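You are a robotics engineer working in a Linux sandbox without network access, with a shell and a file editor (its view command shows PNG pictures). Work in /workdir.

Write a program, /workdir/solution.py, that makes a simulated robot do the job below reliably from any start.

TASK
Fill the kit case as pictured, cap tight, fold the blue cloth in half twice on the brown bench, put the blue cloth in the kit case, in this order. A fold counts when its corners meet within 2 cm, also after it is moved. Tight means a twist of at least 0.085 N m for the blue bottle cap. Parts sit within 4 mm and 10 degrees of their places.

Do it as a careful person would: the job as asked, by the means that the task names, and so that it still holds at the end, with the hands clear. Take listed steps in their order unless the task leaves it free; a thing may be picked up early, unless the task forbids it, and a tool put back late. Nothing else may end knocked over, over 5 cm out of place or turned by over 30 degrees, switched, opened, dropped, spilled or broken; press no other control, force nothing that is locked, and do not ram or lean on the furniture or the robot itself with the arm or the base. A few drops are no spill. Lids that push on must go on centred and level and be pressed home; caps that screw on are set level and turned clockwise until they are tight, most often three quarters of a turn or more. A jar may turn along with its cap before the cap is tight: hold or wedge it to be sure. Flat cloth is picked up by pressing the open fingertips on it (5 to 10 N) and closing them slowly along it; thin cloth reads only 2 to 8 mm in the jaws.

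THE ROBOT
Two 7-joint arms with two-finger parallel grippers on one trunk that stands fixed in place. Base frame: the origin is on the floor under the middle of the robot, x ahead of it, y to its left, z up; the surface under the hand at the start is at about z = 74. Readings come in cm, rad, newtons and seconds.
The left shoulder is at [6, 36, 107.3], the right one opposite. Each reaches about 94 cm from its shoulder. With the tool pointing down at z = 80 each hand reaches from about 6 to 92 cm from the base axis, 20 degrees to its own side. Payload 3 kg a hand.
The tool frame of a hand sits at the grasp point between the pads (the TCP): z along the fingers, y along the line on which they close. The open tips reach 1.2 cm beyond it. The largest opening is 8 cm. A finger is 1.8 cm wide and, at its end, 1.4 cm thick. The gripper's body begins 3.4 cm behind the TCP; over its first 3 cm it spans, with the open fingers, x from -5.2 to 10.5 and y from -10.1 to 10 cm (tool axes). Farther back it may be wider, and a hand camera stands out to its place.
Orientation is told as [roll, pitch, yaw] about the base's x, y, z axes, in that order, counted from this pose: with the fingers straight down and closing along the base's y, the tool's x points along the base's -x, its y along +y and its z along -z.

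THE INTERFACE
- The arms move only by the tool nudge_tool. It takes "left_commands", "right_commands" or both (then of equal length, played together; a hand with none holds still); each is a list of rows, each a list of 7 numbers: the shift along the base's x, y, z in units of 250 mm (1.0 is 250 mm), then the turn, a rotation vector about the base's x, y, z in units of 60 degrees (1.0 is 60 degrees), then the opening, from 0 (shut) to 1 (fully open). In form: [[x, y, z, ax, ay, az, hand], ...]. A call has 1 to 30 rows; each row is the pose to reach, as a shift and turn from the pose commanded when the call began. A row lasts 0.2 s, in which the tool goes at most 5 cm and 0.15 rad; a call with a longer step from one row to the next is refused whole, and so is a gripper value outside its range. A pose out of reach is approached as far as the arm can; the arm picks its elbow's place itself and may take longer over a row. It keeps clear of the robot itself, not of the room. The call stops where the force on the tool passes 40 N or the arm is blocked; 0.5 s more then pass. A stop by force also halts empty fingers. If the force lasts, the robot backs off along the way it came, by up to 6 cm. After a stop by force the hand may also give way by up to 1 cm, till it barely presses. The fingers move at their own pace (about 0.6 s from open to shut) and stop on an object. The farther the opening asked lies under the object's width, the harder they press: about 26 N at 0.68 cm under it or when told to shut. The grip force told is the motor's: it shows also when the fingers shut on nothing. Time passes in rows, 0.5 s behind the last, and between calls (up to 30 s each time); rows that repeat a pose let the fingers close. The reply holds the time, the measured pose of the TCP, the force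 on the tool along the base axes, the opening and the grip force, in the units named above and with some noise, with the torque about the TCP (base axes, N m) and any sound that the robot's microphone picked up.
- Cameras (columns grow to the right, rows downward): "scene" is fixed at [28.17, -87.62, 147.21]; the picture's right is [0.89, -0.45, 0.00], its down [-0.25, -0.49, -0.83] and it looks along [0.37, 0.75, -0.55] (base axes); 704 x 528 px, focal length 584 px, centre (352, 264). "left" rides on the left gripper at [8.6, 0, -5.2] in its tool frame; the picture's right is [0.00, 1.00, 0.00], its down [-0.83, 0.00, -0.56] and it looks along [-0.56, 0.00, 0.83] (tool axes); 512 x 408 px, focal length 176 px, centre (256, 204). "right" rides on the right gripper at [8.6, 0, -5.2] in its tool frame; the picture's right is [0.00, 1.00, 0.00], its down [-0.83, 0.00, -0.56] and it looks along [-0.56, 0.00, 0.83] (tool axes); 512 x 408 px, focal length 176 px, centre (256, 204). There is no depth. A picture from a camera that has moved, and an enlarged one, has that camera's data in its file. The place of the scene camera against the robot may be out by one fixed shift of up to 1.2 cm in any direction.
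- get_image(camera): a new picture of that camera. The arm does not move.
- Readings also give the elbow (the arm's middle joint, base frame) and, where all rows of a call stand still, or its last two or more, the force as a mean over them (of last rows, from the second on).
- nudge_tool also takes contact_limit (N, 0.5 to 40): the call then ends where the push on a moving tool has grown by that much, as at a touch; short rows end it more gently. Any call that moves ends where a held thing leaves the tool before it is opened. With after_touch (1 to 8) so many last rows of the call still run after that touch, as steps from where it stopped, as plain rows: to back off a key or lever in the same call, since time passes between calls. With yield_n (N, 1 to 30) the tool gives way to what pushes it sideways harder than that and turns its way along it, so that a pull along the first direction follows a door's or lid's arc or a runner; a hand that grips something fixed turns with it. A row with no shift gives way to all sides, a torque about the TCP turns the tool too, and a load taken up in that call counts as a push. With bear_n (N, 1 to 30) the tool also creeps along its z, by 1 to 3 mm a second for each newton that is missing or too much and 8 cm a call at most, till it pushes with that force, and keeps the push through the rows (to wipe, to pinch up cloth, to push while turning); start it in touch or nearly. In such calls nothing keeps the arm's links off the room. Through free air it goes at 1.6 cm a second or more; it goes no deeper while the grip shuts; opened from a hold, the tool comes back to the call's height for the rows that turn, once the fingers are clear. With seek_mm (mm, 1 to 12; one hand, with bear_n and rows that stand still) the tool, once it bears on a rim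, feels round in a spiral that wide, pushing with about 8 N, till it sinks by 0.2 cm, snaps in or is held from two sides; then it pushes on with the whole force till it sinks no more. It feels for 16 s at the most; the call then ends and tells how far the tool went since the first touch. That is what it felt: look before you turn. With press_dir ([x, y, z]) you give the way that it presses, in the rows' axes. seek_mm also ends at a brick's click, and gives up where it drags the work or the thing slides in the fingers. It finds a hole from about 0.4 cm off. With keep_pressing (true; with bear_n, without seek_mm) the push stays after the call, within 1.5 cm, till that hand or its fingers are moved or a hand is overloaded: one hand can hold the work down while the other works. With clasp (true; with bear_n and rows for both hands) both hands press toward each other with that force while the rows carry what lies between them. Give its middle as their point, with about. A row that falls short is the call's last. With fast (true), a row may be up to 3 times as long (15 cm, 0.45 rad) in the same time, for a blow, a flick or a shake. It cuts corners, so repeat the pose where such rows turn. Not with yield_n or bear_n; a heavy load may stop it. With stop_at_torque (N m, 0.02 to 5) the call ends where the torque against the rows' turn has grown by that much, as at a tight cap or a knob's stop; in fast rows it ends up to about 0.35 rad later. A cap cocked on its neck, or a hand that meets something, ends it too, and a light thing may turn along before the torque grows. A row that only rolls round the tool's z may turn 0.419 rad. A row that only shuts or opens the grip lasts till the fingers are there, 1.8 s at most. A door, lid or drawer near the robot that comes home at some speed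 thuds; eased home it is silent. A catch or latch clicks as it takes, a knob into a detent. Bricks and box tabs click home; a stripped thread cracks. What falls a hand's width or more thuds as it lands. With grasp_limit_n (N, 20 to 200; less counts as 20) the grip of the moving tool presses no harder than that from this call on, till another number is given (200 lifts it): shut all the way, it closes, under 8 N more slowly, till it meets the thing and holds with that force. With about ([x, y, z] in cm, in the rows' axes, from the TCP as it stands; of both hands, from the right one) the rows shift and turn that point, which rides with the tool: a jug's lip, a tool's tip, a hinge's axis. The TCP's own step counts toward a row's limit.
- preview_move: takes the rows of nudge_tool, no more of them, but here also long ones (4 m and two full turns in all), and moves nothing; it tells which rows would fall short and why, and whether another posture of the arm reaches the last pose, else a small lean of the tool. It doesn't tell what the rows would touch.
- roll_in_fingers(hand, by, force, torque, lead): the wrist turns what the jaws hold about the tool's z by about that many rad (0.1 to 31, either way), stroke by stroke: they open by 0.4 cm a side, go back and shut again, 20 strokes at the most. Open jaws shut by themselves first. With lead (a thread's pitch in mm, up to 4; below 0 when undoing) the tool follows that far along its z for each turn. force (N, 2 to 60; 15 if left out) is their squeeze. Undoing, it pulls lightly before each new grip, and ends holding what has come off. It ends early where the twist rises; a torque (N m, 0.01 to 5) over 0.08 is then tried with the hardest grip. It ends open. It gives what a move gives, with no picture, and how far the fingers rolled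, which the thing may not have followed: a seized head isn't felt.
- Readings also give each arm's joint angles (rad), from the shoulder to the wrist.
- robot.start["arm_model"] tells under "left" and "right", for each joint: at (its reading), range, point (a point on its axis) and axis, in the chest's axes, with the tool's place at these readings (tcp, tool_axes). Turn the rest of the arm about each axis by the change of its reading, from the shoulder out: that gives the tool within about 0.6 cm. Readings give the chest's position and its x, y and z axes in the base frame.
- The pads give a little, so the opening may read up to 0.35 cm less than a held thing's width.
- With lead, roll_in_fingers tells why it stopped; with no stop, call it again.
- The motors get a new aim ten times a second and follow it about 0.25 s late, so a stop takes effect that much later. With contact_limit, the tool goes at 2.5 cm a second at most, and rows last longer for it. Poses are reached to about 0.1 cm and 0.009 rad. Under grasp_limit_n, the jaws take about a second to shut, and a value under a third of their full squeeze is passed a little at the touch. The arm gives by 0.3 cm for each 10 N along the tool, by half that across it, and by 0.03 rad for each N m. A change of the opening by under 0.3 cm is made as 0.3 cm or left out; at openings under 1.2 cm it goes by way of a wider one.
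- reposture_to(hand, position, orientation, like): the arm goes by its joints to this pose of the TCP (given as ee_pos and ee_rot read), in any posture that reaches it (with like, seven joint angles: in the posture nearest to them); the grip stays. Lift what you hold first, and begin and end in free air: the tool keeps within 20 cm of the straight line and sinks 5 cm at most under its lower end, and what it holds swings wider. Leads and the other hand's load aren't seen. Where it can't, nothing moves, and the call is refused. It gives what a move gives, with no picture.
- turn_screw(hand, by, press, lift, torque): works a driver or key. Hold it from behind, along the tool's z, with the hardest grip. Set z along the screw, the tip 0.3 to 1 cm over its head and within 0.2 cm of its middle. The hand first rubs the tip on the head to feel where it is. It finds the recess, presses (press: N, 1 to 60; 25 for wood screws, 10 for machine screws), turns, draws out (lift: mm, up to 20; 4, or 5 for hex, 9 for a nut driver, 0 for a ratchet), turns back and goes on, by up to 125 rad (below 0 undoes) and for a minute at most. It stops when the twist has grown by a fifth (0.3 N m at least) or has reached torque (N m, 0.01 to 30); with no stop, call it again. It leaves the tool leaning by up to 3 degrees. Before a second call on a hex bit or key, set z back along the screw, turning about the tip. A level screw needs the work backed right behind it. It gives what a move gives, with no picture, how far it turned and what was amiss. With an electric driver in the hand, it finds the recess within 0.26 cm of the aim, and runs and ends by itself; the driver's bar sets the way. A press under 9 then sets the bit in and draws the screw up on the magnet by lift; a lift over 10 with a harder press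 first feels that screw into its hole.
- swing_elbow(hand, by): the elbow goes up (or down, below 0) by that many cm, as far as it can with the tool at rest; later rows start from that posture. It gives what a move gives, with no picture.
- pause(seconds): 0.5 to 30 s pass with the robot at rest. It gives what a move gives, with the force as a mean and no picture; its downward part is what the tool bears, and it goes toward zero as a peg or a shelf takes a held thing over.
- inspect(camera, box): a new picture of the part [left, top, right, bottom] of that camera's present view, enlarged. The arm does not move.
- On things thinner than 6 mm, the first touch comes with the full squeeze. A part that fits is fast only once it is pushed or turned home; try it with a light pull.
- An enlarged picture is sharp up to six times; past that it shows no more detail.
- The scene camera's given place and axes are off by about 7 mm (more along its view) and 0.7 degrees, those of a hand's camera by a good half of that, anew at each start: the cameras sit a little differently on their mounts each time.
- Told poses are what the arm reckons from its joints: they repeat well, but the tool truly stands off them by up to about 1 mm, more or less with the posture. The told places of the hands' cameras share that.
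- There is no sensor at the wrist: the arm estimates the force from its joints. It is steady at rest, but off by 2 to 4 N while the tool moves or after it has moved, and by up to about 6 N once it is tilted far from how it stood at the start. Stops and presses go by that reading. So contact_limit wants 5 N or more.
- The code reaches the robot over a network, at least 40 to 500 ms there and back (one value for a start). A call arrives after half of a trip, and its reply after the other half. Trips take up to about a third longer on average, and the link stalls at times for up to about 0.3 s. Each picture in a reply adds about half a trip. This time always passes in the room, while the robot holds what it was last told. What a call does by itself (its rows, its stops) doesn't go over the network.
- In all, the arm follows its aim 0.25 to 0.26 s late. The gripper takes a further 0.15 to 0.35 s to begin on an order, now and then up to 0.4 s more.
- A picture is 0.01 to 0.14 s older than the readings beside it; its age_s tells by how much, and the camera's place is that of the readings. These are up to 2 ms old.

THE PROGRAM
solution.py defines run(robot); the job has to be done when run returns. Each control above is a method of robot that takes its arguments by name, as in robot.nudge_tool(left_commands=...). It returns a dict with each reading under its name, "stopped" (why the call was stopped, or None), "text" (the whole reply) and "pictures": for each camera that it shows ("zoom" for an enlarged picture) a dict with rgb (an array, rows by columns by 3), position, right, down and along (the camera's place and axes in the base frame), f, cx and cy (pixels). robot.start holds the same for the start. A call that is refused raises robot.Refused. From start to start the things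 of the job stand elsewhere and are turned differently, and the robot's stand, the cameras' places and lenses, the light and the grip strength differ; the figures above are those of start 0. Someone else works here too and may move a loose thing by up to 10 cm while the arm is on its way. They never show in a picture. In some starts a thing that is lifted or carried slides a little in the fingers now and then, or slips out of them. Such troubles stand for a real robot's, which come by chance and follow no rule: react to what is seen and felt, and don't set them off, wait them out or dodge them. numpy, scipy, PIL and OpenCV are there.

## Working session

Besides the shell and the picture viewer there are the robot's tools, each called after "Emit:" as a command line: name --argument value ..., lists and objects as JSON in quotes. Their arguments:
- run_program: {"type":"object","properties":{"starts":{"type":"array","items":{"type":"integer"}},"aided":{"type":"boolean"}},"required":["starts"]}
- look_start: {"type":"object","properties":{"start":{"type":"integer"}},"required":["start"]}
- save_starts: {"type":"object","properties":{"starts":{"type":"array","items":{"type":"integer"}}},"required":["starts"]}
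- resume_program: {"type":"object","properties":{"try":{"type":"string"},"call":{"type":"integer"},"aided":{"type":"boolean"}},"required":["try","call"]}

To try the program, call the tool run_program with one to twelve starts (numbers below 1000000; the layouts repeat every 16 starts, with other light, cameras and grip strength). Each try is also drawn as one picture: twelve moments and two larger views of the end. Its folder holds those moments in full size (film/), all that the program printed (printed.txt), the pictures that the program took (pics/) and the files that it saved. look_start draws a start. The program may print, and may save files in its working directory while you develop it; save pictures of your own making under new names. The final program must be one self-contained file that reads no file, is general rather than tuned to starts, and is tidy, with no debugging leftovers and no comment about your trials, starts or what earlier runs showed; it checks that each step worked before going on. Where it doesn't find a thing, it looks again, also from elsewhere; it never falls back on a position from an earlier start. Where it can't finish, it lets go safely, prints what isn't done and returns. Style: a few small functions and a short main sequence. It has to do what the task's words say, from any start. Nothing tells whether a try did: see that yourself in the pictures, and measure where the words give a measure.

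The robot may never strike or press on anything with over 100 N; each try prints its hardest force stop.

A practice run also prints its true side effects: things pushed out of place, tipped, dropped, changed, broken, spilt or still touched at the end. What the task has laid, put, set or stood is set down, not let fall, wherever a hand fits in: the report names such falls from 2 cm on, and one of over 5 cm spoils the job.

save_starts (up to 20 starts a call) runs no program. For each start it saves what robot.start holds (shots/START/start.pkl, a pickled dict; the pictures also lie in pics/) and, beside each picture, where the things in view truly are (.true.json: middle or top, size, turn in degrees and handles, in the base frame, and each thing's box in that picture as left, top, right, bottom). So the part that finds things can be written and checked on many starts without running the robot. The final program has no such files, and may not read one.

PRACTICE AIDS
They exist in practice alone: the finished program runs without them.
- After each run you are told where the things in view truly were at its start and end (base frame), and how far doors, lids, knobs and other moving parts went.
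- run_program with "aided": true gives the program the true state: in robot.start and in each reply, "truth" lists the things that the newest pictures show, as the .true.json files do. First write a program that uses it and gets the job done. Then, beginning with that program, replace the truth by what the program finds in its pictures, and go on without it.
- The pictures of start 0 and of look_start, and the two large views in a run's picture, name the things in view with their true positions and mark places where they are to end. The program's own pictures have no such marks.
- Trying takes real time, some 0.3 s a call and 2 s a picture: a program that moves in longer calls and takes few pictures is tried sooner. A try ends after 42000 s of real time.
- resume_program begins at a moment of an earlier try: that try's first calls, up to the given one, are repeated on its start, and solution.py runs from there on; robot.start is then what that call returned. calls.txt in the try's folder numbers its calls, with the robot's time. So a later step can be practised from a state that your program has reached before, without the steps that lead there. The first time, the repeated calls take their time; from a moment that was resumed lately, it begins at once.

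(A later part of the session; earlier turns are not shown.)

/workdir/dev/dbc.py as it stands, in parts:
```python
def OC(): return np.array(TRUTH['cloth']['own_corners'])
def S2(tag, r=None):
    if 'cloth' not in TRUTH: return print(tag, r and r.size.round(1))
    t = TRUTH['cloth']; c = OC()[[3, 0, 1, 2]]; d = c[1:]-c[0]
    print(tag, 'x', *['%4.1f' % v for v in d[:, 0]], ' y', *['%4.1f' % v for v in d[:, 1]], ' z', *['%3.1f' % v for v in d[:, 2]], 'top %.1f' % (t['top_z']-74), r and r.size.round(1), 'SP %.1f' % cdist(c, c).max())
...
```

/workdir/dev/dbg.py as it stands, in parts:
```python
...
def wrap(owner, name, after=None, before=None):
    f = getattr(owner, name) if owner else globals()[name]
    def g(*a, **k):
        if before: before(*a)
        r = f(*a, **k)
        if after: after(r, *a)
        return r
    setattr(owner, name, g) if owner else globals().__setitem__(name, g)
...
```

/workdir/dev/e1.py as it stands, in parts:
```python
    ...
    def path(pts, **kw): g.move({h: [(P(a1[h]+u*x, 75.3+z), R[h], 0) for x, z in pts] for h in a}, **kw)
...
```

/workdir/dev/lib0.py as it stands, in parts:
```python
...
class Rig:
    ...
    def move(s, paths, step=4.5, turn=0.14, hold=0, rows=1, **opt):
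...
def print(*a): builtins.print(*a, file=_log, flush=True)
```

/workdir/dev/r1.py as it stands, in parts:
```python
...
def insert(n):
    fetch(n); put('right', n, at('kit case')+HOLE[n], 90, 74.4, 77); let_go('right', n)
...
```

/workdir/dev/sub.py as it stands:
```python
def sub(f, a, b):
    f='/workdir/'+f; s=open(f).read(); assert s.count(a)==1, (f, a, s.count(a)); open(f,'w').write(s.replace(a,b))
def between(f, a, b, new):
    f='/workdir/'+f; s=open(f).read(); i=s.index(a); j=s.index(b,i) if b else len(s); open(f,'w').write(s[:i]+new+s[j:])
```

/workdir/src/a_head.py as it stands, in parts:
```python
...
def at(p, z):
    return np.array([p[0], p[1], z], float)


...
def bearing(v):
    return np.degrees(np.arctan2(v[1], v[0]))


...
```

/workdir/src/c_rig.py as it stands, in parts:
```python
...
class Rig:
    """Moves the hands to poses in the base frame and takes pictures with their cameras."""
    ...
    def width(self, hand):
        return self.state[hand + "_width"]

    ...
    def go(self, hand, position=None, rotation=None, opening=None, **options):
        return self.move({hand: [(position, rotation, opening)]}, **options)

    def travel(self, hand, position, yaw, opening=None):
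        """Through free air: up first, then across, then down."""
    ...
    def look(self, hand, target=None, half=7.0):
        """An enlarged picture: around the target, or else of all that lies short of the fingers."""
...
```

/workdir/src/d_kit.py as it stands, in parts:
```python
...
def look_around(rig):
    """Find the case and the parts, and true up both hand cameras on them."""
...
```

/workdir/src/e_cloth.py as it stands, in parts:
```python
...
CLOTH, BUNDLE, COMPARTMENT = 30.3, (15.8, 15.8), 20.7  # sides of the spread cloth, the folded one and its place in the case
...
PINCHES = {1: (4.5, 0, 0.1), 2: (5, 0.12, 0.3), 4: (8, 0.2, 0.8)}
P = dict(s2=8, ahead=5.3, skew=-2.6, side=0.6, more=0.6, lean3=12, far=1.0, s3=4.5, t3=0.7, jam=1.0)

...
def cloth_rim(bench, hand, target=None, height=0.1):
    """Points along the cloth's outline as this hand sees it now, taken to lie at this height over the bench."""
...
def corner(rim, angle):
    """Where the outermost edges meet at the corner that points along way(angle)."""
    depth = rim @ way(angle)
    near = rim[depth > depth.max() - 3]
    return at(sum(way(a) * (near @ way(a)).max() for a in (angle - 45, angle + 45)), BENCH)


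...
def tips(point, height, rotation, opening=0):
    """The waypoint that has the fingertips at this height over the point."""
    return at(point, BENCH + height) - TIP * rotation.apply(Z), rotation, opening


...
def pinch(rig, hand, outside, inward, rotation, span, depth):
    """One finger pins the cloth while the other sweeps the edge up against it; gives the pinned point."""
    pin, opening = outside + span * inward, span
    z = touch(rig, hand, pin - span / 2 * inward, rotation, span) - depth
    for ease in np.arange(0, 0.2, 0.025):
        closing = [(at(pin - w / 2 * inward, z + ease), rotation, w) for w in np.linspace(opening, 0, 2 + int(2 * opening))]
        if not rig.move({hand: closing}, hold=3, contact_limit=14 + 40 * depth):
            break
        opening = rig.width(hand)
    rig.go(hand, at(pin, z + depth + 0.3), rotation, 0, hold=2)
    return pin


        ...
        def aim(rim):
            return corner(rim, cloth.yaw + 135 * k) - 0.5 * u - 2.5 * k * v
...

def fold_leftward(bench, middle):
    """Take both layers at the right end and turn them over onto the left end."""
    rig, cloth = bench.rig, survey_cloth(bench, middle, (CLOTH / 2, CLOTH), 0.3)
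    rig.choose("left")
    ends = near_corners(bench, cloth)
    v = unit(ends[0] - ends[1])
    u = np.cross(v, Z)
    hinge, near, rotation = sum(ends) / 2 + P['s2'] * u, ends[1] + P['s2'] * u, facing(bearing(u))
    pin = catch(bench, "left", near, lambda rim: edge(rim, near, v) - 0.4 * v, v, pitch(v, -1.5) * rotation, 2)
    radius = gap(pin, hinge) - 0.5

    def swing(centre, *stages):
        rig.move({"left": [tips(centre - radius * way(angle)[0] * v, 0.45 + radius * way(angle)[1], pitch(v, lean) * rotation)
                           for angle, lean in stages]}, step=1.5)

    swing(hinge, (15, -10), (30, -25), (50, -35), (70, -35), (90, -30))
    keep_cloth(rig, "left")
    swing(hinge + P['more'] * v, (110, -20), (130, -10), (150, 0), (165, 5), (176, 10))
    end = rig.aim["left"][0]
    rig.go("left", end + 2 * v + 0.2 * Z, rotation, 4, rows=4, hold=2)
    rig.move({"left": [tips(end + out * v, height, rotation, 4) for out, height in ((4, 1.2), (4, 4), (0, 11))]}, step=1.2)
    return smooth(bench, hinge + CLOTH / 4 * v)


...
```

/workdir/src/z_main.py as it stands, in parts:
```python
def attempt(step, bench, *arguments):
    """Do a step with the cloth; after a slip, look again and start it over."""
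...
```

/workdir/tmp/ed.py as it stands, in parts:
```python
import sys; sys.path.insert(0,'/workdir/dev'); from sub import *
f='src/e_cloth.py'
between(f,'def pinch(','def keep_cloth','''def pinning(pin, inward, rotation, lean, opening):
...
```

```bash
cd /workdir; cat src/d_kit.py
```

```text
# ---------------------------------------------------------------- finding the parts

PARTS = ("bottle", "cap", "pot", "lid", "brush")
HOLES = {"bottle": (6.5, 1.83), "pot": (-0.5, 2.0), "brush": (-7.0, 0.59)}  # place along the foam strip, radius
# Of each packed part: its hole, and a height over the case's floor at which a colour then shows.
PACKED = {"bottle": ("bottle", 7.2, "white"), "cap": ("bottle", 7.4, "navy"), "pot": ("pot", 4.3, "red"),
          "lid": ("pot", 4.6, "white"), "brush": ("brush", 3.0, "orange")}
REACH = 76.0      # from the shoulder, with the fingers down
LOW = 1.68        # least height of a slanting tool over the bench
MOUTHS = {"bottle": (4.55, 1.72, 0, "white"), "pot": (4.37, 1.7, 0, None)}  # the clearest edge of each in its hole
FEELERS = sorted(((0.07 * i, 0.09 * j) for i in range(-6, 7) for j in (0, 1, -1) if not j or abs(i) < 3),
                 key=lambda feeler: np.hypot(feeler[0], 2.5 * feeler[1]))


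def clearance(name):
    """So high a part is carried that it drags on nothing, however far it slides in the fingers."""
    return max(THINGS[name].height - THINGS[name].grip + TIP + 0.4, 1.9)


def box_gap(points, centre, yaw, back, front, half):
    """Signed distances from a rectangle that stands at centre and is turned by yaw."""
    along, across = (points - centre) @ way(yaw), (points - centre) @ way(yaw + 90)
    out = np.array([np.maximum(-back - along, along - front), abs(across) - half])
    return np.linalg.norm(np.maximum(out, 0), axis=0) + np.minimum(out.max(0), 0)


class Bench:
    """What has been seen on the bench."""

    def __init__(self, rig):
        self.rig = rig
        self.foam = None                 # latest sighting of the case's foam strip
        self.loose = dict.fromkeys(PARTS)  # places of the parts that are not yet in the case
        self.stand = None                # place of the brush's block
        self.blocked = []                # (place, yaw) with which the hand met something
        self.tall = np.empty((0, 3))     # points covered by the leaflet and other big pale things
        self.bare = np.empty((0, 3))     # points with bare bench all around

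    def find_case(self):
        for x, y in ((46, -32), (62, -32), (32, -32), (46, -12), (46, -50), (54, -25)):
            self.rig.travel("right", at((x, y), 104), 0, 8)
            self.foam = spot(self.rig.look("right"), "foam")
            if self.foam:
                return
        raise Failed("the kit case is not in sight")

    def measure_case(self):
        """Look at the foam strip from straight above."""
        self.rig.choose("right")
        for _ in range(4):
            before = self.foam
            self.rig.travel("right", at(before.place + 8 * way(before.yaw), 92), before.yaw, 8)
            self.foam = spot(self.rig.look("right"), "foam", before.place)
            if not self.foam:
                self.find_case()
            elif gap(self.foam.place, before.place) < 1:
                return
        raise Failed("the holes in the case cannot be made out")

    def hole(self, name):
        """The middle of the part's hole, on the case's floor."""
        return at(self.foam.place + HOLES[name][0] * way(self.foam.yaw + 90), FLOOR)

    def packed(self):
        return {name: self.hole(name) for name in HOLES if name not in self.loose}

    def level(self, name, place):
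        """The height of what a loose part rests on at this place: the foam, the case's floor, its block or the bench."""
        for back, height in ((3, BENCH + THINGS["foam"].height), (23.7, FLOOR)):
            if box_gap(place, self.foam.place, self.foam.yaw, back, 3, 10.3) < 0:
                return height
        return BENCH + 0.5 * (name == "brush" and self.stand is not None and gap(place, self.stand) < 2)

    def shows_packed(self, name):
        (hole, height, colour), view = PACKED[name], self.foam.view
        return np.mean(view.sample(view.masks[colour], self.hole(hole) + lathe((height, 0.3))) == 1) > 0.6

    def survey(self, hand, x, y):
        """Look down from a point given relative to the foam strip, and note what is there."""
        self.rig.travel(hand, within_reach(hand, at(self.foam.place + (x, y, 0), 104)), 0, 8)
        view, found = self.rig.look(hand), {}
        for name in self.loose:
            taken = [*found.values(), *self.packed().values()]
            fresh = [s for level in (BENCH, FLOOR, BENCH + THINGS["foam"].height)[:1 + 2 * (y < 20)] for s in sightings(view, name, level)
                     if self.level(None, s.place) == level and all(gap(s.place, p) > 2.5 for p in taken)]
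            if fresh:
                found[name] = min(fresh, key=lambda s: s.error).place
        self.loose.update(found)
        if hand == "left":
            grid = np.stack(np.meshgrid(np.arange(15, 100.0), np.arange(-10, 70.0), BENCH, indexing="ij"), -1)[:, :, 0]
            pale = np.uint8(view.sample(abs(view.warm) < 0.25, grid) == 1)
            brown = np.uint8(view.sample(view.brown, grid) == 1)
            self.tall = np.r_[self.tall, grid[cv2.morphologyEx(pale, cv2.MORPH_OPEN, np.ones((9, 9))) > 0]]
            self.bare = np.r_[self.bare, grid[cv2.erode(brown, np.ones((7, 7)), borderValue=0) > 0]]
        return found

    def search(self, name):
        for hand, x, y in (("left", -12, 58), ("left", 6, 58), ("left", -19, 42), ("left", -5, 36), ("left", -3, 72),
                           ("left", 14, 48), ("right", -14, 28), ("right", -12, 0), ("right", 2, 14), ("right", 2, -12)):
            self.rig.choose(hand)
            if name in self.survey(hand, x, y):
                return self.loose[name]
        raise Failed(f"the {name} is not in sight")

    def obstacles(self, name):
        """(points, radius, height) of everything but the named part."""
        things = [(p, THINGS[k].width / 2, THINGS[k].height + 0.5) for k, p in {**self.loose, **self.packed()}.items()
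                  if k != name and p is not None]
        case = posed(np.array([(x, y, 0.0) for x in np.linspace(-22, 1.5, 9) for y in np.linspace(-9, 9, 7)]),
                     self.foam.place, self.foam.yaw)
        return things + [(self.stand, 3.2, 2.5), (case, 2.3, RIM - BENCH), (self.tall, 0, 30)]

    def room(self, name, place, yaw):
        """The least gap between a hand that holds the part here and the things around."""
        thing, gaps = THINGS[name], [2.5]
        for points, radius, height in self.obstacles(name):
            boxes = [(1.2, 1.2, thing.width / 2 + 3.4)] * (height > thing.grip - 1.5)
            boxes += [(3.5, 3.5, 10.1), (10.5, 0, 3)] * (height > thing.grip + 3)
            gaps += [np.min(box_gap(points, place, yaw, *box), initial=9) - radius for box in boxes]
        return min(gaps)

    def best_yaw(self, hand, name, place):
        liked = azimuth(hand, place) + 20
        return max(liked + np.arange(-105, 121, 15), key=lambda yaw: self.room(name, place, yaw) - abs(yaw - liked) / 200
                   - 3 * sum(gap(p, place) < 2 and abs(y - yaw) < 20 for p, y in self.blocked))

    def free_place(self, name, hands, margin, reach=REACH):
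        """A bare spot that these hands reach, if possible with this margin to things and to the bench's edge."""
        spots = np.unique(self.bare, axis=0)
        if not len(spots):
            raise Failed(f"there is no room to set the {name} down")
        free = [cdist(spots, np.atleast_2d(points)).min(1, initial=99) - radius for points, radius, _ in self.obstacles(name)]
        merit = np.min(free, 0).clip(max=margin) + 0.2 * (spots[:, 0] - spots[:, 0].min()).clip(max=9)
        for hand in hands:
            away = np.linalg.norm((spots - shoulder(hand))[:, :2], axis=1)
            merit -= 5 * (away - reach + 1).clip(0) + (REACH + 29 - reach - away).clip(0) + away / 100
        return spots[merit.argmax()]

    def route(self, name, start, goal, yaws, free):
        """A way for the carried part's foot, as points and yaws: around other things rather than over them."""
        thing, routes, obstacles = THINGS[name], [], self.obstacles(name)[:-1]
        count, front = 3 + int(gap(start, goal) / 2 + abs(yaws[1] - yaws[0]) / 60), self.foam.place[0] - 24
        yaws, along = np.linspace(*yaws, count), np.linspace(0, 1, count)
        for share, aside in product((0.2, 0.4), (0, 5, -5, 10, -10, 15, -15)):
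            points = start + np.outer(along, goal - start)
            points += np.outer(np.interp(along, (0, share, 1), (0, aside, 0)), way(bearing(goal - start) + 90))
            heights = np.full(count, free)
            for (k, point), (others, radius, height) in product(enumerate(points), obstacles):
                for box, need in (((3.5, 3.5, thing.width / 2 + 3), height + (free if height <= 3 else 1.9)),
                                  ((5, 5, 12), height - thing.grip - 2.4), ((12, 0, 5), height - thing.grip - 2.4)):
                    if need > heights[k] and box_gap(others, point, yaws[k], *box).min() < radius:
                        heights[k] = need
            astray = abs(points[:, 0] - points[:, 0].clip(min(front, start[0], goal[0]), max(start[0], goal[0]))).max()
            points[:, 2] = [BENCH + (heights - 1.5 * abs(np.arange(count) - k)).max() for k in range(count)]
            routes.append((points[:, 2].sum() + 0.3 * abs(aside) + 50 * astray, points))
        return [points for _, points in sorted(routes, key=lambda route: route[0])], yaws

    def locate(self, hand, name):
        """Hover over the part and measure it; gives the sighting and the yaw to take it with, or None."""
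        place, yaw = self.loose[name], self.best_yaw(hand, name, self.loose[name])
        middle, swings = place + 0.6 * THINGS[name].height * Z, [0, -70, 70]
        for _ in range(6):
            least = azimuth(hand, place) - 90
            self.rig.travel(hand, within_reach(hand, at(middle + 3 * way(yaw), HOVER)), np.clip(yaw + swings[0], least, least + 240), 8)
            view = self.rig.look(hand, middle, 12 if swings[0] else 8)
            seen = spot(view, name, place, self.level(name, place))
            if not seen:
                swings.pop(0)
                if swings:
                    continue
                break
            self.loose[name], place, before = seen.place, seen.place, middle
            middle = place + 0.6 * THINGS[name].height * (way(seen.yaw) if seen.lying else Z)
            yaw = least + (seen.yaw - least) % 180 if seen.lying else self.best_yaw(hand, name, place)
            if gap(middle, before) < 1.5:
                on_cloth = np.mean(view.sample(view.masks["blue"], place + lathe((0, 3))) == 1) > 0.4
                return seen._replace(place=place + 0.15 * on_cloth * Z), yaw
        self.loose[name] = None
        return None


# ---------------------------------------------------------------- handling the parts

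def keep(rig, hand, name):
    if not 0.4 * THINGS[name].width < rig.width(hand) < THINGS[name].width + 0.45 or "left the tool" in (rig.state["stopped"] or ""):
        raise Slipped(f"the {name} is not in the fingers")


def lower(rig, hand, z):
    """Go straight down to z or till something is touched; gives the height reached."""
    rig.go(hand, at(rig.aim[hand][0], z), step=0.25, contact_limit=6)
    return rig.pose(hand)[0][2]


def grasp(bench, hand, name, seen, yaw):
    """Shut the fingers on the part; gives its foot relative to the tool, in tool axes."""
    rig, thing = bench.rig, THINGS[name]
    goal = seen.place + (thing.grip * way(seen.yaw) + max(thing.width / 2, 1.35) * Z if seen.lying else thing.grip * Z)
    rig.travel(hand, at(goal, HOVER - 2), yaw, thing.width + 2)
    if rig.go(hand, goal + 0.2 * Z, contact_limit=8):
        bench.blocked.append((seen.place, yaw))
        raise Slipped(f"the hand cannot get at the {name}")
    rig.settle(hand, goal, facing(yaw))
    rig.go(hand, opening=0)
    keep(rig, hand, name)
    position, rotation = rig.pose(hand)
    return rotation.inv().apply(seen.place - position) * (1, 0, 1)


def carry(bench, hand, name, foot, place, yaw, free):
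    """Carry the held part, with this much free under it, till its foot is over the place."""
    rig, goal = bench.rig, place - facing(yaw).apply(foot) + free * Z
    start = rig.aim[hand][0]
    routes, yaws = bench.route(name, start, goal, (rig.yaw(hand), yaw), free)
    reached = [gap(p, shoulder(hand)) for p in (start, goal)]
    points = min(routes, key=lambda route: not all(min(32, *reached) - 0.1 < gap(p, shoulder(hand)) < max(REACH, *reached) + 0.1 for p in route))
    points = points + foot[2] * Z
    lift = [(p, None, 0) for p in (start + 0.4 * Z, at(start, max(points[0, 2], start[2] + 0.4)))]
    stopped = rig.move({hand: lift + [(p, facing(y), 0) for p, y in zip(points[1:], yaws[1:])]}, step=2.6)
    keep(rig, hand, name)
    if "force" in stopped:
        raise Slipped(f"the way of the {name} is blocked")
    rig.settle(hand, goal, facing(yaw))
    keep(rig, hand, name)


def check_hold(rig, hand, name, foot):
    """Look at the held part; gives the picture, the way from the tool to the part's foot, and its tilt if it shows."""
    position, rotation = rig.pose(hand)
    view = rig.look(hand, position - 2.5 * Z, 8)
    seen, tilt = see_held(view, name, position, position + rotation.apply(foot))
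    return view, seen - position, tilt


def unload(rig, hand):
    """Draw back from a press till the hand barely touches."""
    rig.go(hand, rig.aim[hand][0] + 0.033 * max(rig.state[hand + "_contact_force"][2], 0) * Z)
    rig.sync(hand)


def let_go(rig, hand, name):
    """Open gently, back out along the fingers and rise."""
    width = THINGS[name].width
    rig.move({hand: [(None, None, width + more) for more in (-0.2, 0.3, 0.8, 1.5, 2)]})
    rig.sync(hand)
    clear = rig.aim[hand][0] - 5 * rig.aim[hand][1].apply(Z)
    rig.move({hand: [(clear, None, None), (at(clear, HOVER), None, None)]}, step=2)


def set_down(bench, hand, name, foot):
    """Stand the held part on a free spot that both hands reach, righting it if it has swung in the fingers."""
    rig, place = bench.rig, bench.free_place(name, SIDE, 8)
    yaw = bench.best_yaw(hand, name, place)
    carry(bench, hand, name, foot, place, yaw, clearance(name))
    _, down, tilt = check_hold(rig, hand, name, foot)
    righting = pitch(way(yaw), np.clip(tilt, -25, 25) if tilt and abs(tilt) > 3.5 and name in HOLES else 0)
    goal = place - righting.apply(down)
    rig.go(hand, goal + 0.8 * Z, righting * facing(yaw), step=1)
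    lower(rig, hand, goal[2] - 0.1)
    keep(rig, hand, name)
    let_go(rig, hand, name)
    bench.loose[name] = place


def quarter_turn(rig, hand, name, grip, yaw, toward, rest):
    """Take the part aslant and swing it so that its side toward the yaw (1) or away from it (-1) comes up."""
    first, sweep = 51 if toward > 0 else -32, np.interp(rest, (LOW, 2.4), (83, 90))
    level, slant, swung = (pitch(way(yaw), angle) * facing(yaw) for angle in (0, first, first - toward * sweep))
    rig.go(hand, opening=THINGS[name].width + 0.8, rows=3, hold=1)
    rig.move({hand: [(rig.aim[hand][0] + 0.2 * Z, level, None), (grip + 0.2 * Z, level, None), (None, slant, None)]}, step=1)
    rig.settle(hand, grip, slant)
    rig.go(hand, opening=0)
    rig.move({hand: [(grip + Z, slant, 0), (at(grip, BENCH + rest + 1.2), level, 0), (None, swung, 0)]}, step=1.5)
    keep(rig, hand, name)
    rig.go(hand, at(grip, BENCH + max(rest - 0.4 * (rest > 3), LOW)), step=0.12, contact_limit=6)


def stand_up(bench, hand, name, seen, yaw):
    """Lay a fallen part in a clear spot and swing it upright, by way of its side if it is upside down."""
    rig, thing = bench.rig, THINGS[name]
    place, below = bench.free_place(name, [hand], 14, reach=64), grasp(bench, hand, name, seen, yaw) * Z
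    toward = np.sign(way(yaw) @ way(seen.yaw)) if seen.lying else 1
    yaw, axis = azimuth(hand, place) - 90, max(thing.width / 2, LOW)
    carry(bench, hand, name, below, place, yaw, 2.5)
    lower(rig, hand, BENCH + below[2])
    if not seen.lying:
        high = max(thing.height / 2, LOW)
        quarter_turn(rig, hand, name, place + high * Z, yaw, 1, max(thing.width / 2 + 0.2, LOW))
        place = place + (high - thing.height + thing.grip) * way(yaw)
    quarter_turn(rig, hand, name, place + axis * Z, yaw, toward, max(thing.grip, LOW))
    let_go(rig, hand, name)
    bench.loose[name] = place


def fetch(bench, name):
    """Get the part upright into the right hand; gives its foot in tool axes."""
    fallen = False
    for _ in range(8):
        place = bench.search(name) if bench.loose[name] is None else bench.loose[name]
        reach = REACH + 4 * (gap(place, shoulder("left")) < 31)
        use_left = gap(place, shoulder("right")) > reach or fallen and 31 < gap(place, shoulder("left")) < REACH - 6
        hand = "left" if use_left else "right"
        bench.rig.choose(hand)
        seen, yaw = bench.locate(hand, name) or (None, None)
        if seen is None:
            continue
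        askew = seen.lying or upside_down(name, seen)
        if askew and (use_left or fallen):
            stand_up(bench, hand, name, seen, yaw)
        elif use_left:
            set_down(bench, hand, name, grasp(bench, hand, name, seen, yaw))
        elif not askew and gap(seen.place, shoulder(hand)) < reach + 1:
            return grasp(bench, hand, name, seen, yaw)
        fallen = askew and not (use_left or fallen)
    raise Failed(f"the {name} could not be picked up")


def seat(bench, name, foot, base, edge, height, depth):
    """Set the held part into or onto the thing with this edge, feeling around at this height till it sinks by depth."""
    rig, yaw = bench.rig, bench.foam.yaw + 90
    carry(bench, "right", name, foot, base + height * Z, yaw, clearance(name))
    for feelers in (FEELERS[:7], FEELERS):
        view, down, tilt = check_hold(rig, "right", name, foot)
        base, clearly = see_seat(view, [edge], base)
        if tilt is None or abs(tilt) > (5 if name in HOLES else 12) or clearly < 0.25:
            break
        middle = base + height * Z - down
        for along, across in feelers:
            point = middle + along * way(yaw) + across * way(yaw + 90) + 0.5 * Z
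            if rig.go("right", point, facing(yaw), contact_limit=8):
                break
            rig.settle("right", point, facing(yaw))
            reached = lower(rig, "right", middle[2] - depth - 0.5)
            keep(rig, "right", name)
            if reached < middle[2] - 0.6 * depth:
                return True
            rig.go("right", point)
        rig.go("right", rig.aim["right"][0] + 1.5 * Z)
    return False


def insert(bench, name, foot):
    """Stand the bottle, the pot or the brush in its hole."""
    depth = BENCH + THINGS["foam"].height - FLOOR
    return seat(bench, name, foot, bench.hole(name), (depth, HOLES[name][1], 0, None), depth, depth)


def put_on(bench, name, foot, depth):
    """Set the cap on the bottle or the lid on the pot."""
    jar = PACKED[name][0]
    return seat(bench, name, foot, bench.hole(jar), MOUTHS[jar], THINGS[jar].height, depth)


def tight(rig):
    """Does the pressed cap resist a short turn with well over the twist asked for?"""
    return "torque" in rig.go("right", None, spin(Z, -6) * rig.aim["right"][1], rows=3, bear_n=22, stop_at_torque=0.13)


def screw_on(bench, name, foot):
    """Turn the cap home in strokes, pressing down so that the bottle does not turn along."""
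    rig = bench.rig
    if not put_on(bench, name, foot, 0.9):
        return False
    start = at(rig.pose("right")[0], FLOOR + THINGS["bottle"].height + 0.4)
    for stroke in range(7):
        if stroke:
            rig.move({"right": [(None, facing(yaw), 4) for yaw in (35, 140)]}, turn=0.145)
            rig.settle("right", start - min(0.15 * stroke, 0.4) * Z, facing(140))
            rig.go("right", opening=0)
        rig.move({"right": [(None, None, 0)] * 4 + [(None, facing(yaw), 0) for yaw in (35, -70)]}, turn=0.145, bear_n=20)
        keep(rig, "right", name)
        done = stroke >= 2 and tight(rig) and tight(rig)
        unload(rig, "right")
        if done:
            return True
        rig.go("right", opening=4)
    raise Failed("the cap is not tight")


def press_on(bench, name, foot):
    """Press the lid onto the pot till it clicks."""
    rig = bench.rig
    rig.sounds = ""
    if not put_on(bench, name, foot, 0.55):
        return False
    for force in (28, 30):
        if "snap" not in rig.sounds and "click" not in rig.sounds:
            rig.go("right", rows=12, bear_n=force)
            unload(rig, "right")
    return "snap" in rig.sounds or "click" in rig.sounds


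def retake(bench, name):
    """Take up a part that has come to its place by a slip, so as to set it properly."""
    jar = PACKED[name][0]
    place = bench.hole(jar) + (name != jar) * (THINGS[jar].height - THINGS[name].height / 2) * Z
    return grasp(bench, "right", name, Sighting(0, place, 0, False, None, None), bench.foam.yaw + 90)


def pack(bench, name, put_home):
    """Fetch a part and put it home; after a slip, find it again and start over."""
    take = fetch
    for _ in range(10):
        try:
            foot = take(bench, name)
            home = put_home(bench, name, foot)
            if home:
                let_go(bench.rig, "right", name)
                bench.loose[name] = None
            else:
                set_down(bench, "right", name, foot)
        except Slipped as trouble:
            print(f"Trying again: {trouble}.")
            bench.rig.withdraw()
            home, bench.loose[name] = False, None
        bench.measure_case()
        take = retake if bench.shows_packed(name) else fetch
        if home and take is retake:
            del bench.loose[name]
            return
    raise Failed(f"the {name} is not in its place")


def look_around(rig):
    """Find the case and the parts, and true up both hand cameras on them."""
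    bench = Bench(rig)
    rig.park("left")
    for _ in range(3):
        bench.find_case()
        if rig.calibrate("right", "foam", bench.foam.place, ((-90, 4, 100), (-90, 1, 90), (0, 8, 91), (90, 1, 90), (90, 4, 100))):
            break
    bench.measure_case()
    rig.park("right")
    for _ in range(3):
        bench.survey("left", 6, 58)
        if rig.calibrate("left", "pot", bench.search("pot"), ((-45, -3, 97), (-90, 1, 91), (0, -6, 91), (90, 1, 91), (0, 6, 91))):
            break
    bench.stand = bench.search("brush")
    for name in PARTS:
        if bench.loose[name] is None:
            bench.search(name)
    return bench


def fill_case(bench):
    for name, finish in zip(PARTS, (insert, screw_on, insert, press_on, insert)):
        pack(bench, name, finish)
```

```bash
cd /workdir; ls dev; cat dev/b.sh; cat dev/d2.py; cat dev/v.py; cat dev/k.sh; ls runs | tail -30
```

```text
b.sh
col.py
d.py
d2.py
dbc.py
dbg.py
e1.py
e10.py
e11.py
e12.py
e13.py
e14.py
e15.py
e2.py
e3.py
e4.py
e5.py
e6.py
e7.py
e8.py
e9.py
e_cloth_v1.py
e_cloth_v2.py
e_cloth_v3.py
e_cloth_v4.py
e_head.py
f1.py
f2.py
f3.py
f4.py
f5.py
f6.py
fallback_100.py
film.py
g1.py
g2.py
grid.py
h0.py
h1.py
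h10.py
h11.py
h12.py
h13.py
h14.py
h15.py
h16.py
h17.py
h2.py
h3.py
h4.py
h5.py
h6.py
h7.py
h8.py
h9.py
j.sh
k.sh
l.sh
l8.py
last.py
lastn.py
lib0.py
logs.sh
m.py
mk.py
multi.py
o1.py
o2.py
o3.py
o4.py
o5.py
o6.py
o7.py
off.py
pp.py
r.sh
r1.py
sh.py
sheet.py
side.py
sub.py
t.sh
t1.py
t2.py
t3.py
t4.py
t5.py
ta.py
table.py
v.py
vis.py
vs.py
cd /workdir/src; cat a_head.py b_see.py c_rig.py d_kit.py e_cloth.py z_main.py ../dev/dbg.py ../dev/dbc.py $(for f in "$@"; do echo ../dev/$f.py; done) > ../solution.py; python3 -m py_compile ../solution.py
import sys,glob,re,numpy as np
def P(l): 
    m=re.search(r' x (.*) y (.*) z (.*) top (\S+) .*SP (\S+)',l); return [np.array(g.split(),float) for g in m.groups()]
f=lambda a:' '.join('%d'%round(10*v) for v in a)
for run in sys.argv[1:]:
  rows=[]
  for d in glob.glob(f'/workdir/runs/{run}_*'):
    L=open(d+'/log.txt').read().split('\n'); v=''.join(l.split('variant')[1] for l in L if 'variant' in l).replace("'",'').replace(' ','')
    S=[l for l in L if ' SP ' in l]; C=[l for l in S if 'case' in l]; B=[l for l in S if 'fold2' in l]; Q=[l for l in S if 'pinched' in l]; sh=[l.split()[-1] for l in L if '  shut' in l]
    if not C or not B: rows.append(f"{v} {d.split('start')[1]} -- {sh}"); continue
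    b,c=P(B[-1]),P(C[-1]); q=P(Q[-1]) if Q else b; k=[i for i,l in enumerate(L) if 'f1err' in l][0]; sh=[l.split()[-1] for l in L[k:] if '  shut' in l]
    rows.append(f"{v} {d.split('start')[1]} B {f(b[0])}|{f(b[1])} ={b[4][0]} dP {f(q[0]-b[0])}|{f(q[1]-b[1])} C {f(c[0])}|{f(c[1])} ={c[4][0]} w{' '.join(sh)}")
  print('\n'.join(sorted(rows)))

VS = [dict(a=5, b=6.5), dict(a=4.2, b=8)]
def run(robot):
    rig = Rig(robot); bench = look_around(rig)
    v = VS[VAR % len(VS)]; P.update(v); v and print('variant', v)
    PINCHES[2] = (P.get('a', 5), *PINCHES[2][1:]); PINCHES[4] = (P.get('b', 5), *PINCHES[4][1:])
    try: attempt(stow, bench, attempt(fold_leftward, bench, attempt(fold_toward_robot, bench)))
    except Failed as e: print('FAILED', e)
def _pk(r, b, h, near, aim, inward, rot, layers):
    if layers > 1: b.rig.look(h, r, 7)
    if layers == 4: S2('pinched')
wrap(None, 'catch', _pk)
cd /workdir; for d in $(ls -d runs/$1_* | sort -t t -k3 -n); do echo "== ${d##*start} seats $(grep -i '  seat' $d/log.txt | awk '{printf "%s ", $5}') shut $(grep '  shut' $d/log.txt | awk '{printf "%s ", $NF}')"; grep -vE '  shut|  seat|locate.*\] -?[0-9]* $' $d/log.txt | grep -E "${2:-.}" | cut -d' ' -f2- | cut -c1-${3:-140}; done
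097_start10
097_start12
097_start17
097_start2
097_start21
097_start22
097_start28
097_start30
097_start31
097_start4
097_start7
098_start0
099_start0
100_start272
100_start273
100_start274
100_start275
100_start276
100_start277
100_start278
100_start279
100_start280
100_start281
100_start282
100_start283
101_start7
102_start283
103_start279
104_start277
105_start282
```

```bash
cd /workdir; cat dev/dbc.py; cat dev/dbg.py; python3 dev/d2.py 097 096 2>/dev/null | cut -c1-200; cat runs/097_start12/log.txt | cut -c1-200 | tail -40; python3 -c "import mujoco" 
```

```text
def OC(): return np.array(TRUTH['cloth']['own_corners'])
def S2(tag, r=None):
    if 'cloth' not in TRUTH: return print(tag, r and r.size.round(1))
    t = TRUTH['cloth']; c = OC()[[3, 0, 1, 2]]; d = c[1:]-c[0]
    print(tag, 'x', *['%4.1f' % v for v in d[:, 0]], ' y', *['%4.1f' % v for v in d[:, 1]], ' z', *['%3.1f' % v for v in d[:, 2]], 'top %.1f' % (t['top_z']-74), r and r.size.round(1), 'SP %.1f' % cdist(c, c).max())
wrap(None, 'pinch', lambda r, rig, h, *a: print('  shut #%d' % rig.robot.n, h, rig.width(h)))
def _sv(r, b, near, size, h):
    if h == 0.3: print('f1err', *((OC()[0]-OC()[3]).round(1), (OC()[1]-OC()[2]).round(1)) if TRUTH else (), r.size.round(1))
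    if h > 0.4: S2('case ' if h > 0.8 else 'fold2', r)
wrap(None, 'survey_cloth', _sv)
wrap(None, 'keep_cloth', None, lambda rig, *h: (rig.state['stopped'] or min(map(rig.width, h)) < 0.15) and print('keep #%d' % rig.robot.n, [rig.width(k) for k in h]))


import os, builtins, functools
_log = open('log.txt', 'w'); TRUTH = {}; RIG = []
import re; VAR = int((re.findall(r'start(\d+)', os.getcwd()) or [0])[-1])//16
np.set_printoptions(precision=2, suppress=True, linewidth=200)
def print(*a): builtins.print('%.0f' % RIG[0].state['clock'] if RIG else '', *a, file=_log, flush=True)
def _note(r):
    for t in r.get('truth') or []:
        if 'centre' in t and t['name'] != 'brush block': TRUTH[t['name'].split()[-1]] = t
class Spy:
    def __init__(s, robot): s.r = robot; s.start = robot.start; s.Refused = robot.Refused; s.n = 0; _note(robot.start)
    def __getattr__(s, name):
        def call(**kw):
            r = getattr(s.r, name)(**kw); _note(r); s.n += 1
            st = r.get('stopped') or ''
            if st and 'as much as was asked' not in st and 'torque grew' not in st: print('STOP #%d' % s.n, st[:130])
            for l in r['text'].split('\n'):
                if l.startswith('heard') or 'out of reach' in l or 'seek_mm' in kw and ('felt' in l or 'sank' in l or 'seek' in l): print('  #%d' % s.n, l[:170])
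            return r
        return call
_init = Rig.__init__
def _i(s, robot): _init(s, Spy(robot)); RIG.append(s)
Rig.__init__ = _i
def wrap(owner, name, after=None, before=None):
    f = getattr(owner, name) if owner else globals()[name]
    def g(*a, **k):
        if before: before(*a)
        r = f(*a, **k)
        if after: after(r, *a)
        return r
    setattr(owner, name, g) if owner else globals().__setitem__(name, g)
def terr(n, p): return (p[:2]-TRUTH[n]['centre'][:2]) if n in TRUTH else p[:2]
def tstate(n): return '%s %s tilt %s yaw %s' % (n, TRUTH[n]['centre'], TRUTH[n]['tilt'], TRUTH[n]['yaw']) if n in TRUTH else n
HELD = {}
wrap(Rig, 'calibrate', lambda r, s, h, *a: r or print('CAL FAILED', h))
wrap(Bench, 'search', lambda r, s, n: TRUTH and np.abs(terr(n, r)).max() > 1 and print('search #%d' % s.rig.robot.n, n, terr(n, r)))
wrap(Bench, 'locate', lambda r, s, h, n: print('locate #%d' % s.rig.robot.n, h, n, *(('NONE', tstate(n)) if r is None else (terr(n, r[0].place), int(r[1]), 'LYING %.0f' % r[0].yaw if r[0].lying else ''))))
def _hold(r, rig, h, n, foot):
    p, R = rig.pose(h); d = R.inv().apply(r[1]) - foot
    if r[2] is None or abs(r[2]) > 3.5 or abs(d).max() > 0.29: print('  HOLD #%d' % rig.robot.n, n, d, r[2], *(('true', R.inv().apply(TRUTH[n]['centre']-p)+THINGS[n].height/2*Z-foot, TRUTH[n]['tilt']) if TRUTH else ()))
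wrap(None, 'check_hold', _hold)
LOWS = []; SEEN = []
wrap(None, 'lower', lambda r, *a: LOWS.append(r))
wrap(None, 'see_seat', lambda r, v, e, p: SEEN.append('%s %.2f' % ((r[0]-p)[:2], r[1])))
wrap(None, 'seat', lambda r, b, n, *a: print('  seat' if r and len(LOWS) < 4 else '  SEAT', n, r, len(LOWS), np.array(LOWS[-3:]), SEEN[-1]), lambda *a: LOWS.clear())
wrap(None, 'tight', lambda r, rig: r or print('  tight', r, rig.pose('right')[0]))
wrap(Bench, 'shows_packed', lambda r, s, n: r or print('  NOT PACKED', tstate(n)))
def _j(r, s, h):
    j = np.array(s.state[h + '_joint angles'])
    if max(abs(j[2]), abs(j[4])) > 0.7 and not np.allclose(HELD.get(h, 0), j, atol=.25): print('  JOINTS #%d' % s.robot.n, h, j); HELD[h] = j

{a:4.2,b:8} 17 -- ['0.23', '0.25', '0.5', '0.35']
{a:4.2,b:8} 21 B 0 0 0|5 21 16 =2.1 dP 11 18 14|-10 -19 -18 C 13 13 -4|8 18 20 =2.2 w0.36 0.42
{a:4.2,b:8} 22 B -7 -6 -6|-2 24 18 =2.6 dP 21 36 30|-18 -27 -28 C -6 10 1|34 57 60 =6.0 w0.42 0.26
{a:4.2,b:8} 28 B 4 2 -2|2 18 14 =1.9 dP 21 29 28|-6 -16 -17 C 0 -8 -17|31 43 36 =4.4 w0.48 0.35
{a:4.2,b:8} 30 B -3 17 8|5 33 23 =3.7 dP 17 28 27|-19 -31 -31 C -6 20 -7|4 60 73 =7.3 w0.25 1.16
{a:4.2,b:8} 31 B -4 -6 -11|4 2 -20 =2.6 dP 6 4 3|-3 -4 -6 C -5 -18 -39|20 17 6 =4.2 w0.15 0.23 0.38
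{a:5,b:6.5} 0 B -4 -2 4|6 9 5 =1.3 dP 5 9 1|-5 -2 -14 C -4 2 -14|4 12 12 =3.0 w0.48 0.38
{a:5,b:6.5} 10 B 27 15 4|7 0 3 =2.8 dP -11 -2 1|17 13 2 C 27 12 -2|17 17 13 =3.3 w1.09 0.27 0.3
{a:5,b:6.5} 12 B -2 0 3|4 4 -2 =1.0 dP 4 1 -10|-3 -3 15 C -6 -10 -15|8 8 9 =1.9 w0.43 0.4
{a:5,b:6.5} 2 B -1 -1 1|1 5 1 =0.8 dP 0 2 5|-1 -3 6 C -6 -18 -16|6 7 11 =2.1 w0.33 0.36
{a:5,b:6.5} 4 B 0 -2 1|-1 3 -3 =0.9 dP 7 9 5|-4 -8 -3 C -5 -9 -21|85 87 91 =9.3 w0.48 0.3
{a:5,b:6.5} 7 B -35 -34 -28|29 34 40 =5.1 dP 33 33 29|-28 -32 -37 C -17 -33 -21|22 36 26 =5.0 w0.32 0.31
 0 -- []
72 variant {'a': 5, 'b': 6.5}
100   shut #45 right 0.22
118   shut #52 left 0.23
155 f1err [0.  0.1 0.2] [-0.3  1.1  0. ] [15.6 31.1]
184   shut #77 left 0.43
207 fold2 x -0.2  0.0  0.4  y  0.4  0.4 -0.2  z 0.1 0.9 0.8 top 2.7 [15.7 15.8] SP 1.1
222 fold2 x -0.2  0.0  0.3  y  0.4  0.4 -0.2  z 0.1 0.7 0.7 top 2.7 [15.7 15.8] SP 1.0
240   shut #97 right 0.4
240 pinched x  0.2  0.1 -0.7  y  0.1  0.1  1.3  z 0.3 0.9 2.3 top 3.8 None SP 2.7
261 open x -0.6 -1.0 -1.4  y  0.8  0.8  0.8  z -0.1 0.8 1.7 top 3.0 None SP 2.3
273 case  x -0.6 -1.0 -1.5  y  0.8  0.8  0.9  z -0.1 0.9 0.8 top 2.6 [15.6 16.1] SP 1.9
```

```bash
cd /workdir; cp src/e_cloth.py dev/e_cloth_v5.py; python3 - <<'E'
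import sys; sys.path.insert(0,'dev')
from sub import *
f='src/e_cloth.py'
sub(f,"""    end = rig.aim["left"][0]
    rig.go("left", end + 2 * v""","""    end = rig.aim["left"][0]
    see_crease(bench, ends[0], u, v)
    rig.go("left", end + 2 * v""")
sub(f,"""    rig.move({"left": [tips(end + out * v, height, rotation, 4) for out, height in ((4, 1.2), (4, 4), (0, 11))]}, step=1.2)
""","""    rig.move({"left": [tips(end + out * v, height, rotation, 4) for out, height in ((4, 1.2), (4, 4), (4, 11))]}, step=1.2)
    see_crease(bench, ends[0], u, v)
""")
sub(f,"""def fold_leftward(""","""def see_crease(bench, origin, u, v):
    \"\"\"How far the crease's near and far ends lie from the cloth's left corner.\"\"\"
    middle = origin + CLOTH / 4 * (u - v)
    bench.rig.travel("right", at(middle - 13 * v, 92), bearing(v), 8)
    rim = cloth_rim(bench, "right", None, 0.3) - origin
    return np.array([-(rim[abs(rim @ u - along) < 1] @ v).min() for along in (3, 7.5, 12)])


def fold_leftward(""")
sub(f,"""        closing = [(at(pin - w / 2 * inward, z + ease), rotation, w) for w in np.linspace(opening, 0, 2 + int(2 * opening))]
""","""        closing = [(at(pin - w / 2 * inward, z + ease + (depth > 0.1) * np.interp(w, (0, P['w0']), (P['rise'], 0))), rotation, w) for w in np.linspace(opening, 0, 2 + int(2 * opening))]
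""")
sub(f,"""    rig.go(hand, at(pin, z + depth + 0.3), rotation, 0, hold=2)""","""    rig.go(hand, at(pin, z + max(depth + 0.3, P['rise'])), rotation, 0, hold=2)""")
sub(f,"t3=0.7, jam=1.0)","t3=0.7, jam=1.0, rise=0, w0=1.5)")
E
cat > dev/v.py <<'E'

VS = [dict(jam=9)]
def run(robot):
    rig = Rig(robot); bench = look_around(rig)
    v = VS[VAR % len(VS)]; P.update(v); v and print('variant', v)
    PINCHES[2] = (P.get('a', 5), *PINCHES[2][1:]); PINCHES[4] = (P.get('b', 8), *PINCHES[4][1:])
    try: attempt(stow, bench, attempt(fold_leftward, bench, attempt(fold_toward_robot, bench)))
    except Failed as e: print('FAILED', e)
def _pk(r, b, h, near, aim, inward, rot, layers):
    if layers > 1: b.rig.look(h, r, 7)
    if layers == 4: S2('pinched')
wrap(None, 'catch', _pk)
def _cr(r, b, o, u, v):
    c = OC()[[3, 0, 1, 2]] - o
    print('crease #%d' % b.rig.robot.n, r, 'w', b.rig.width('left'), 'u', c @ u, 'v', c @ v, 'z', c[:, 2])
wrap(None, 'see_crease', _cr)
E
sh dev/b.sh v
```

```text
(no output)
```

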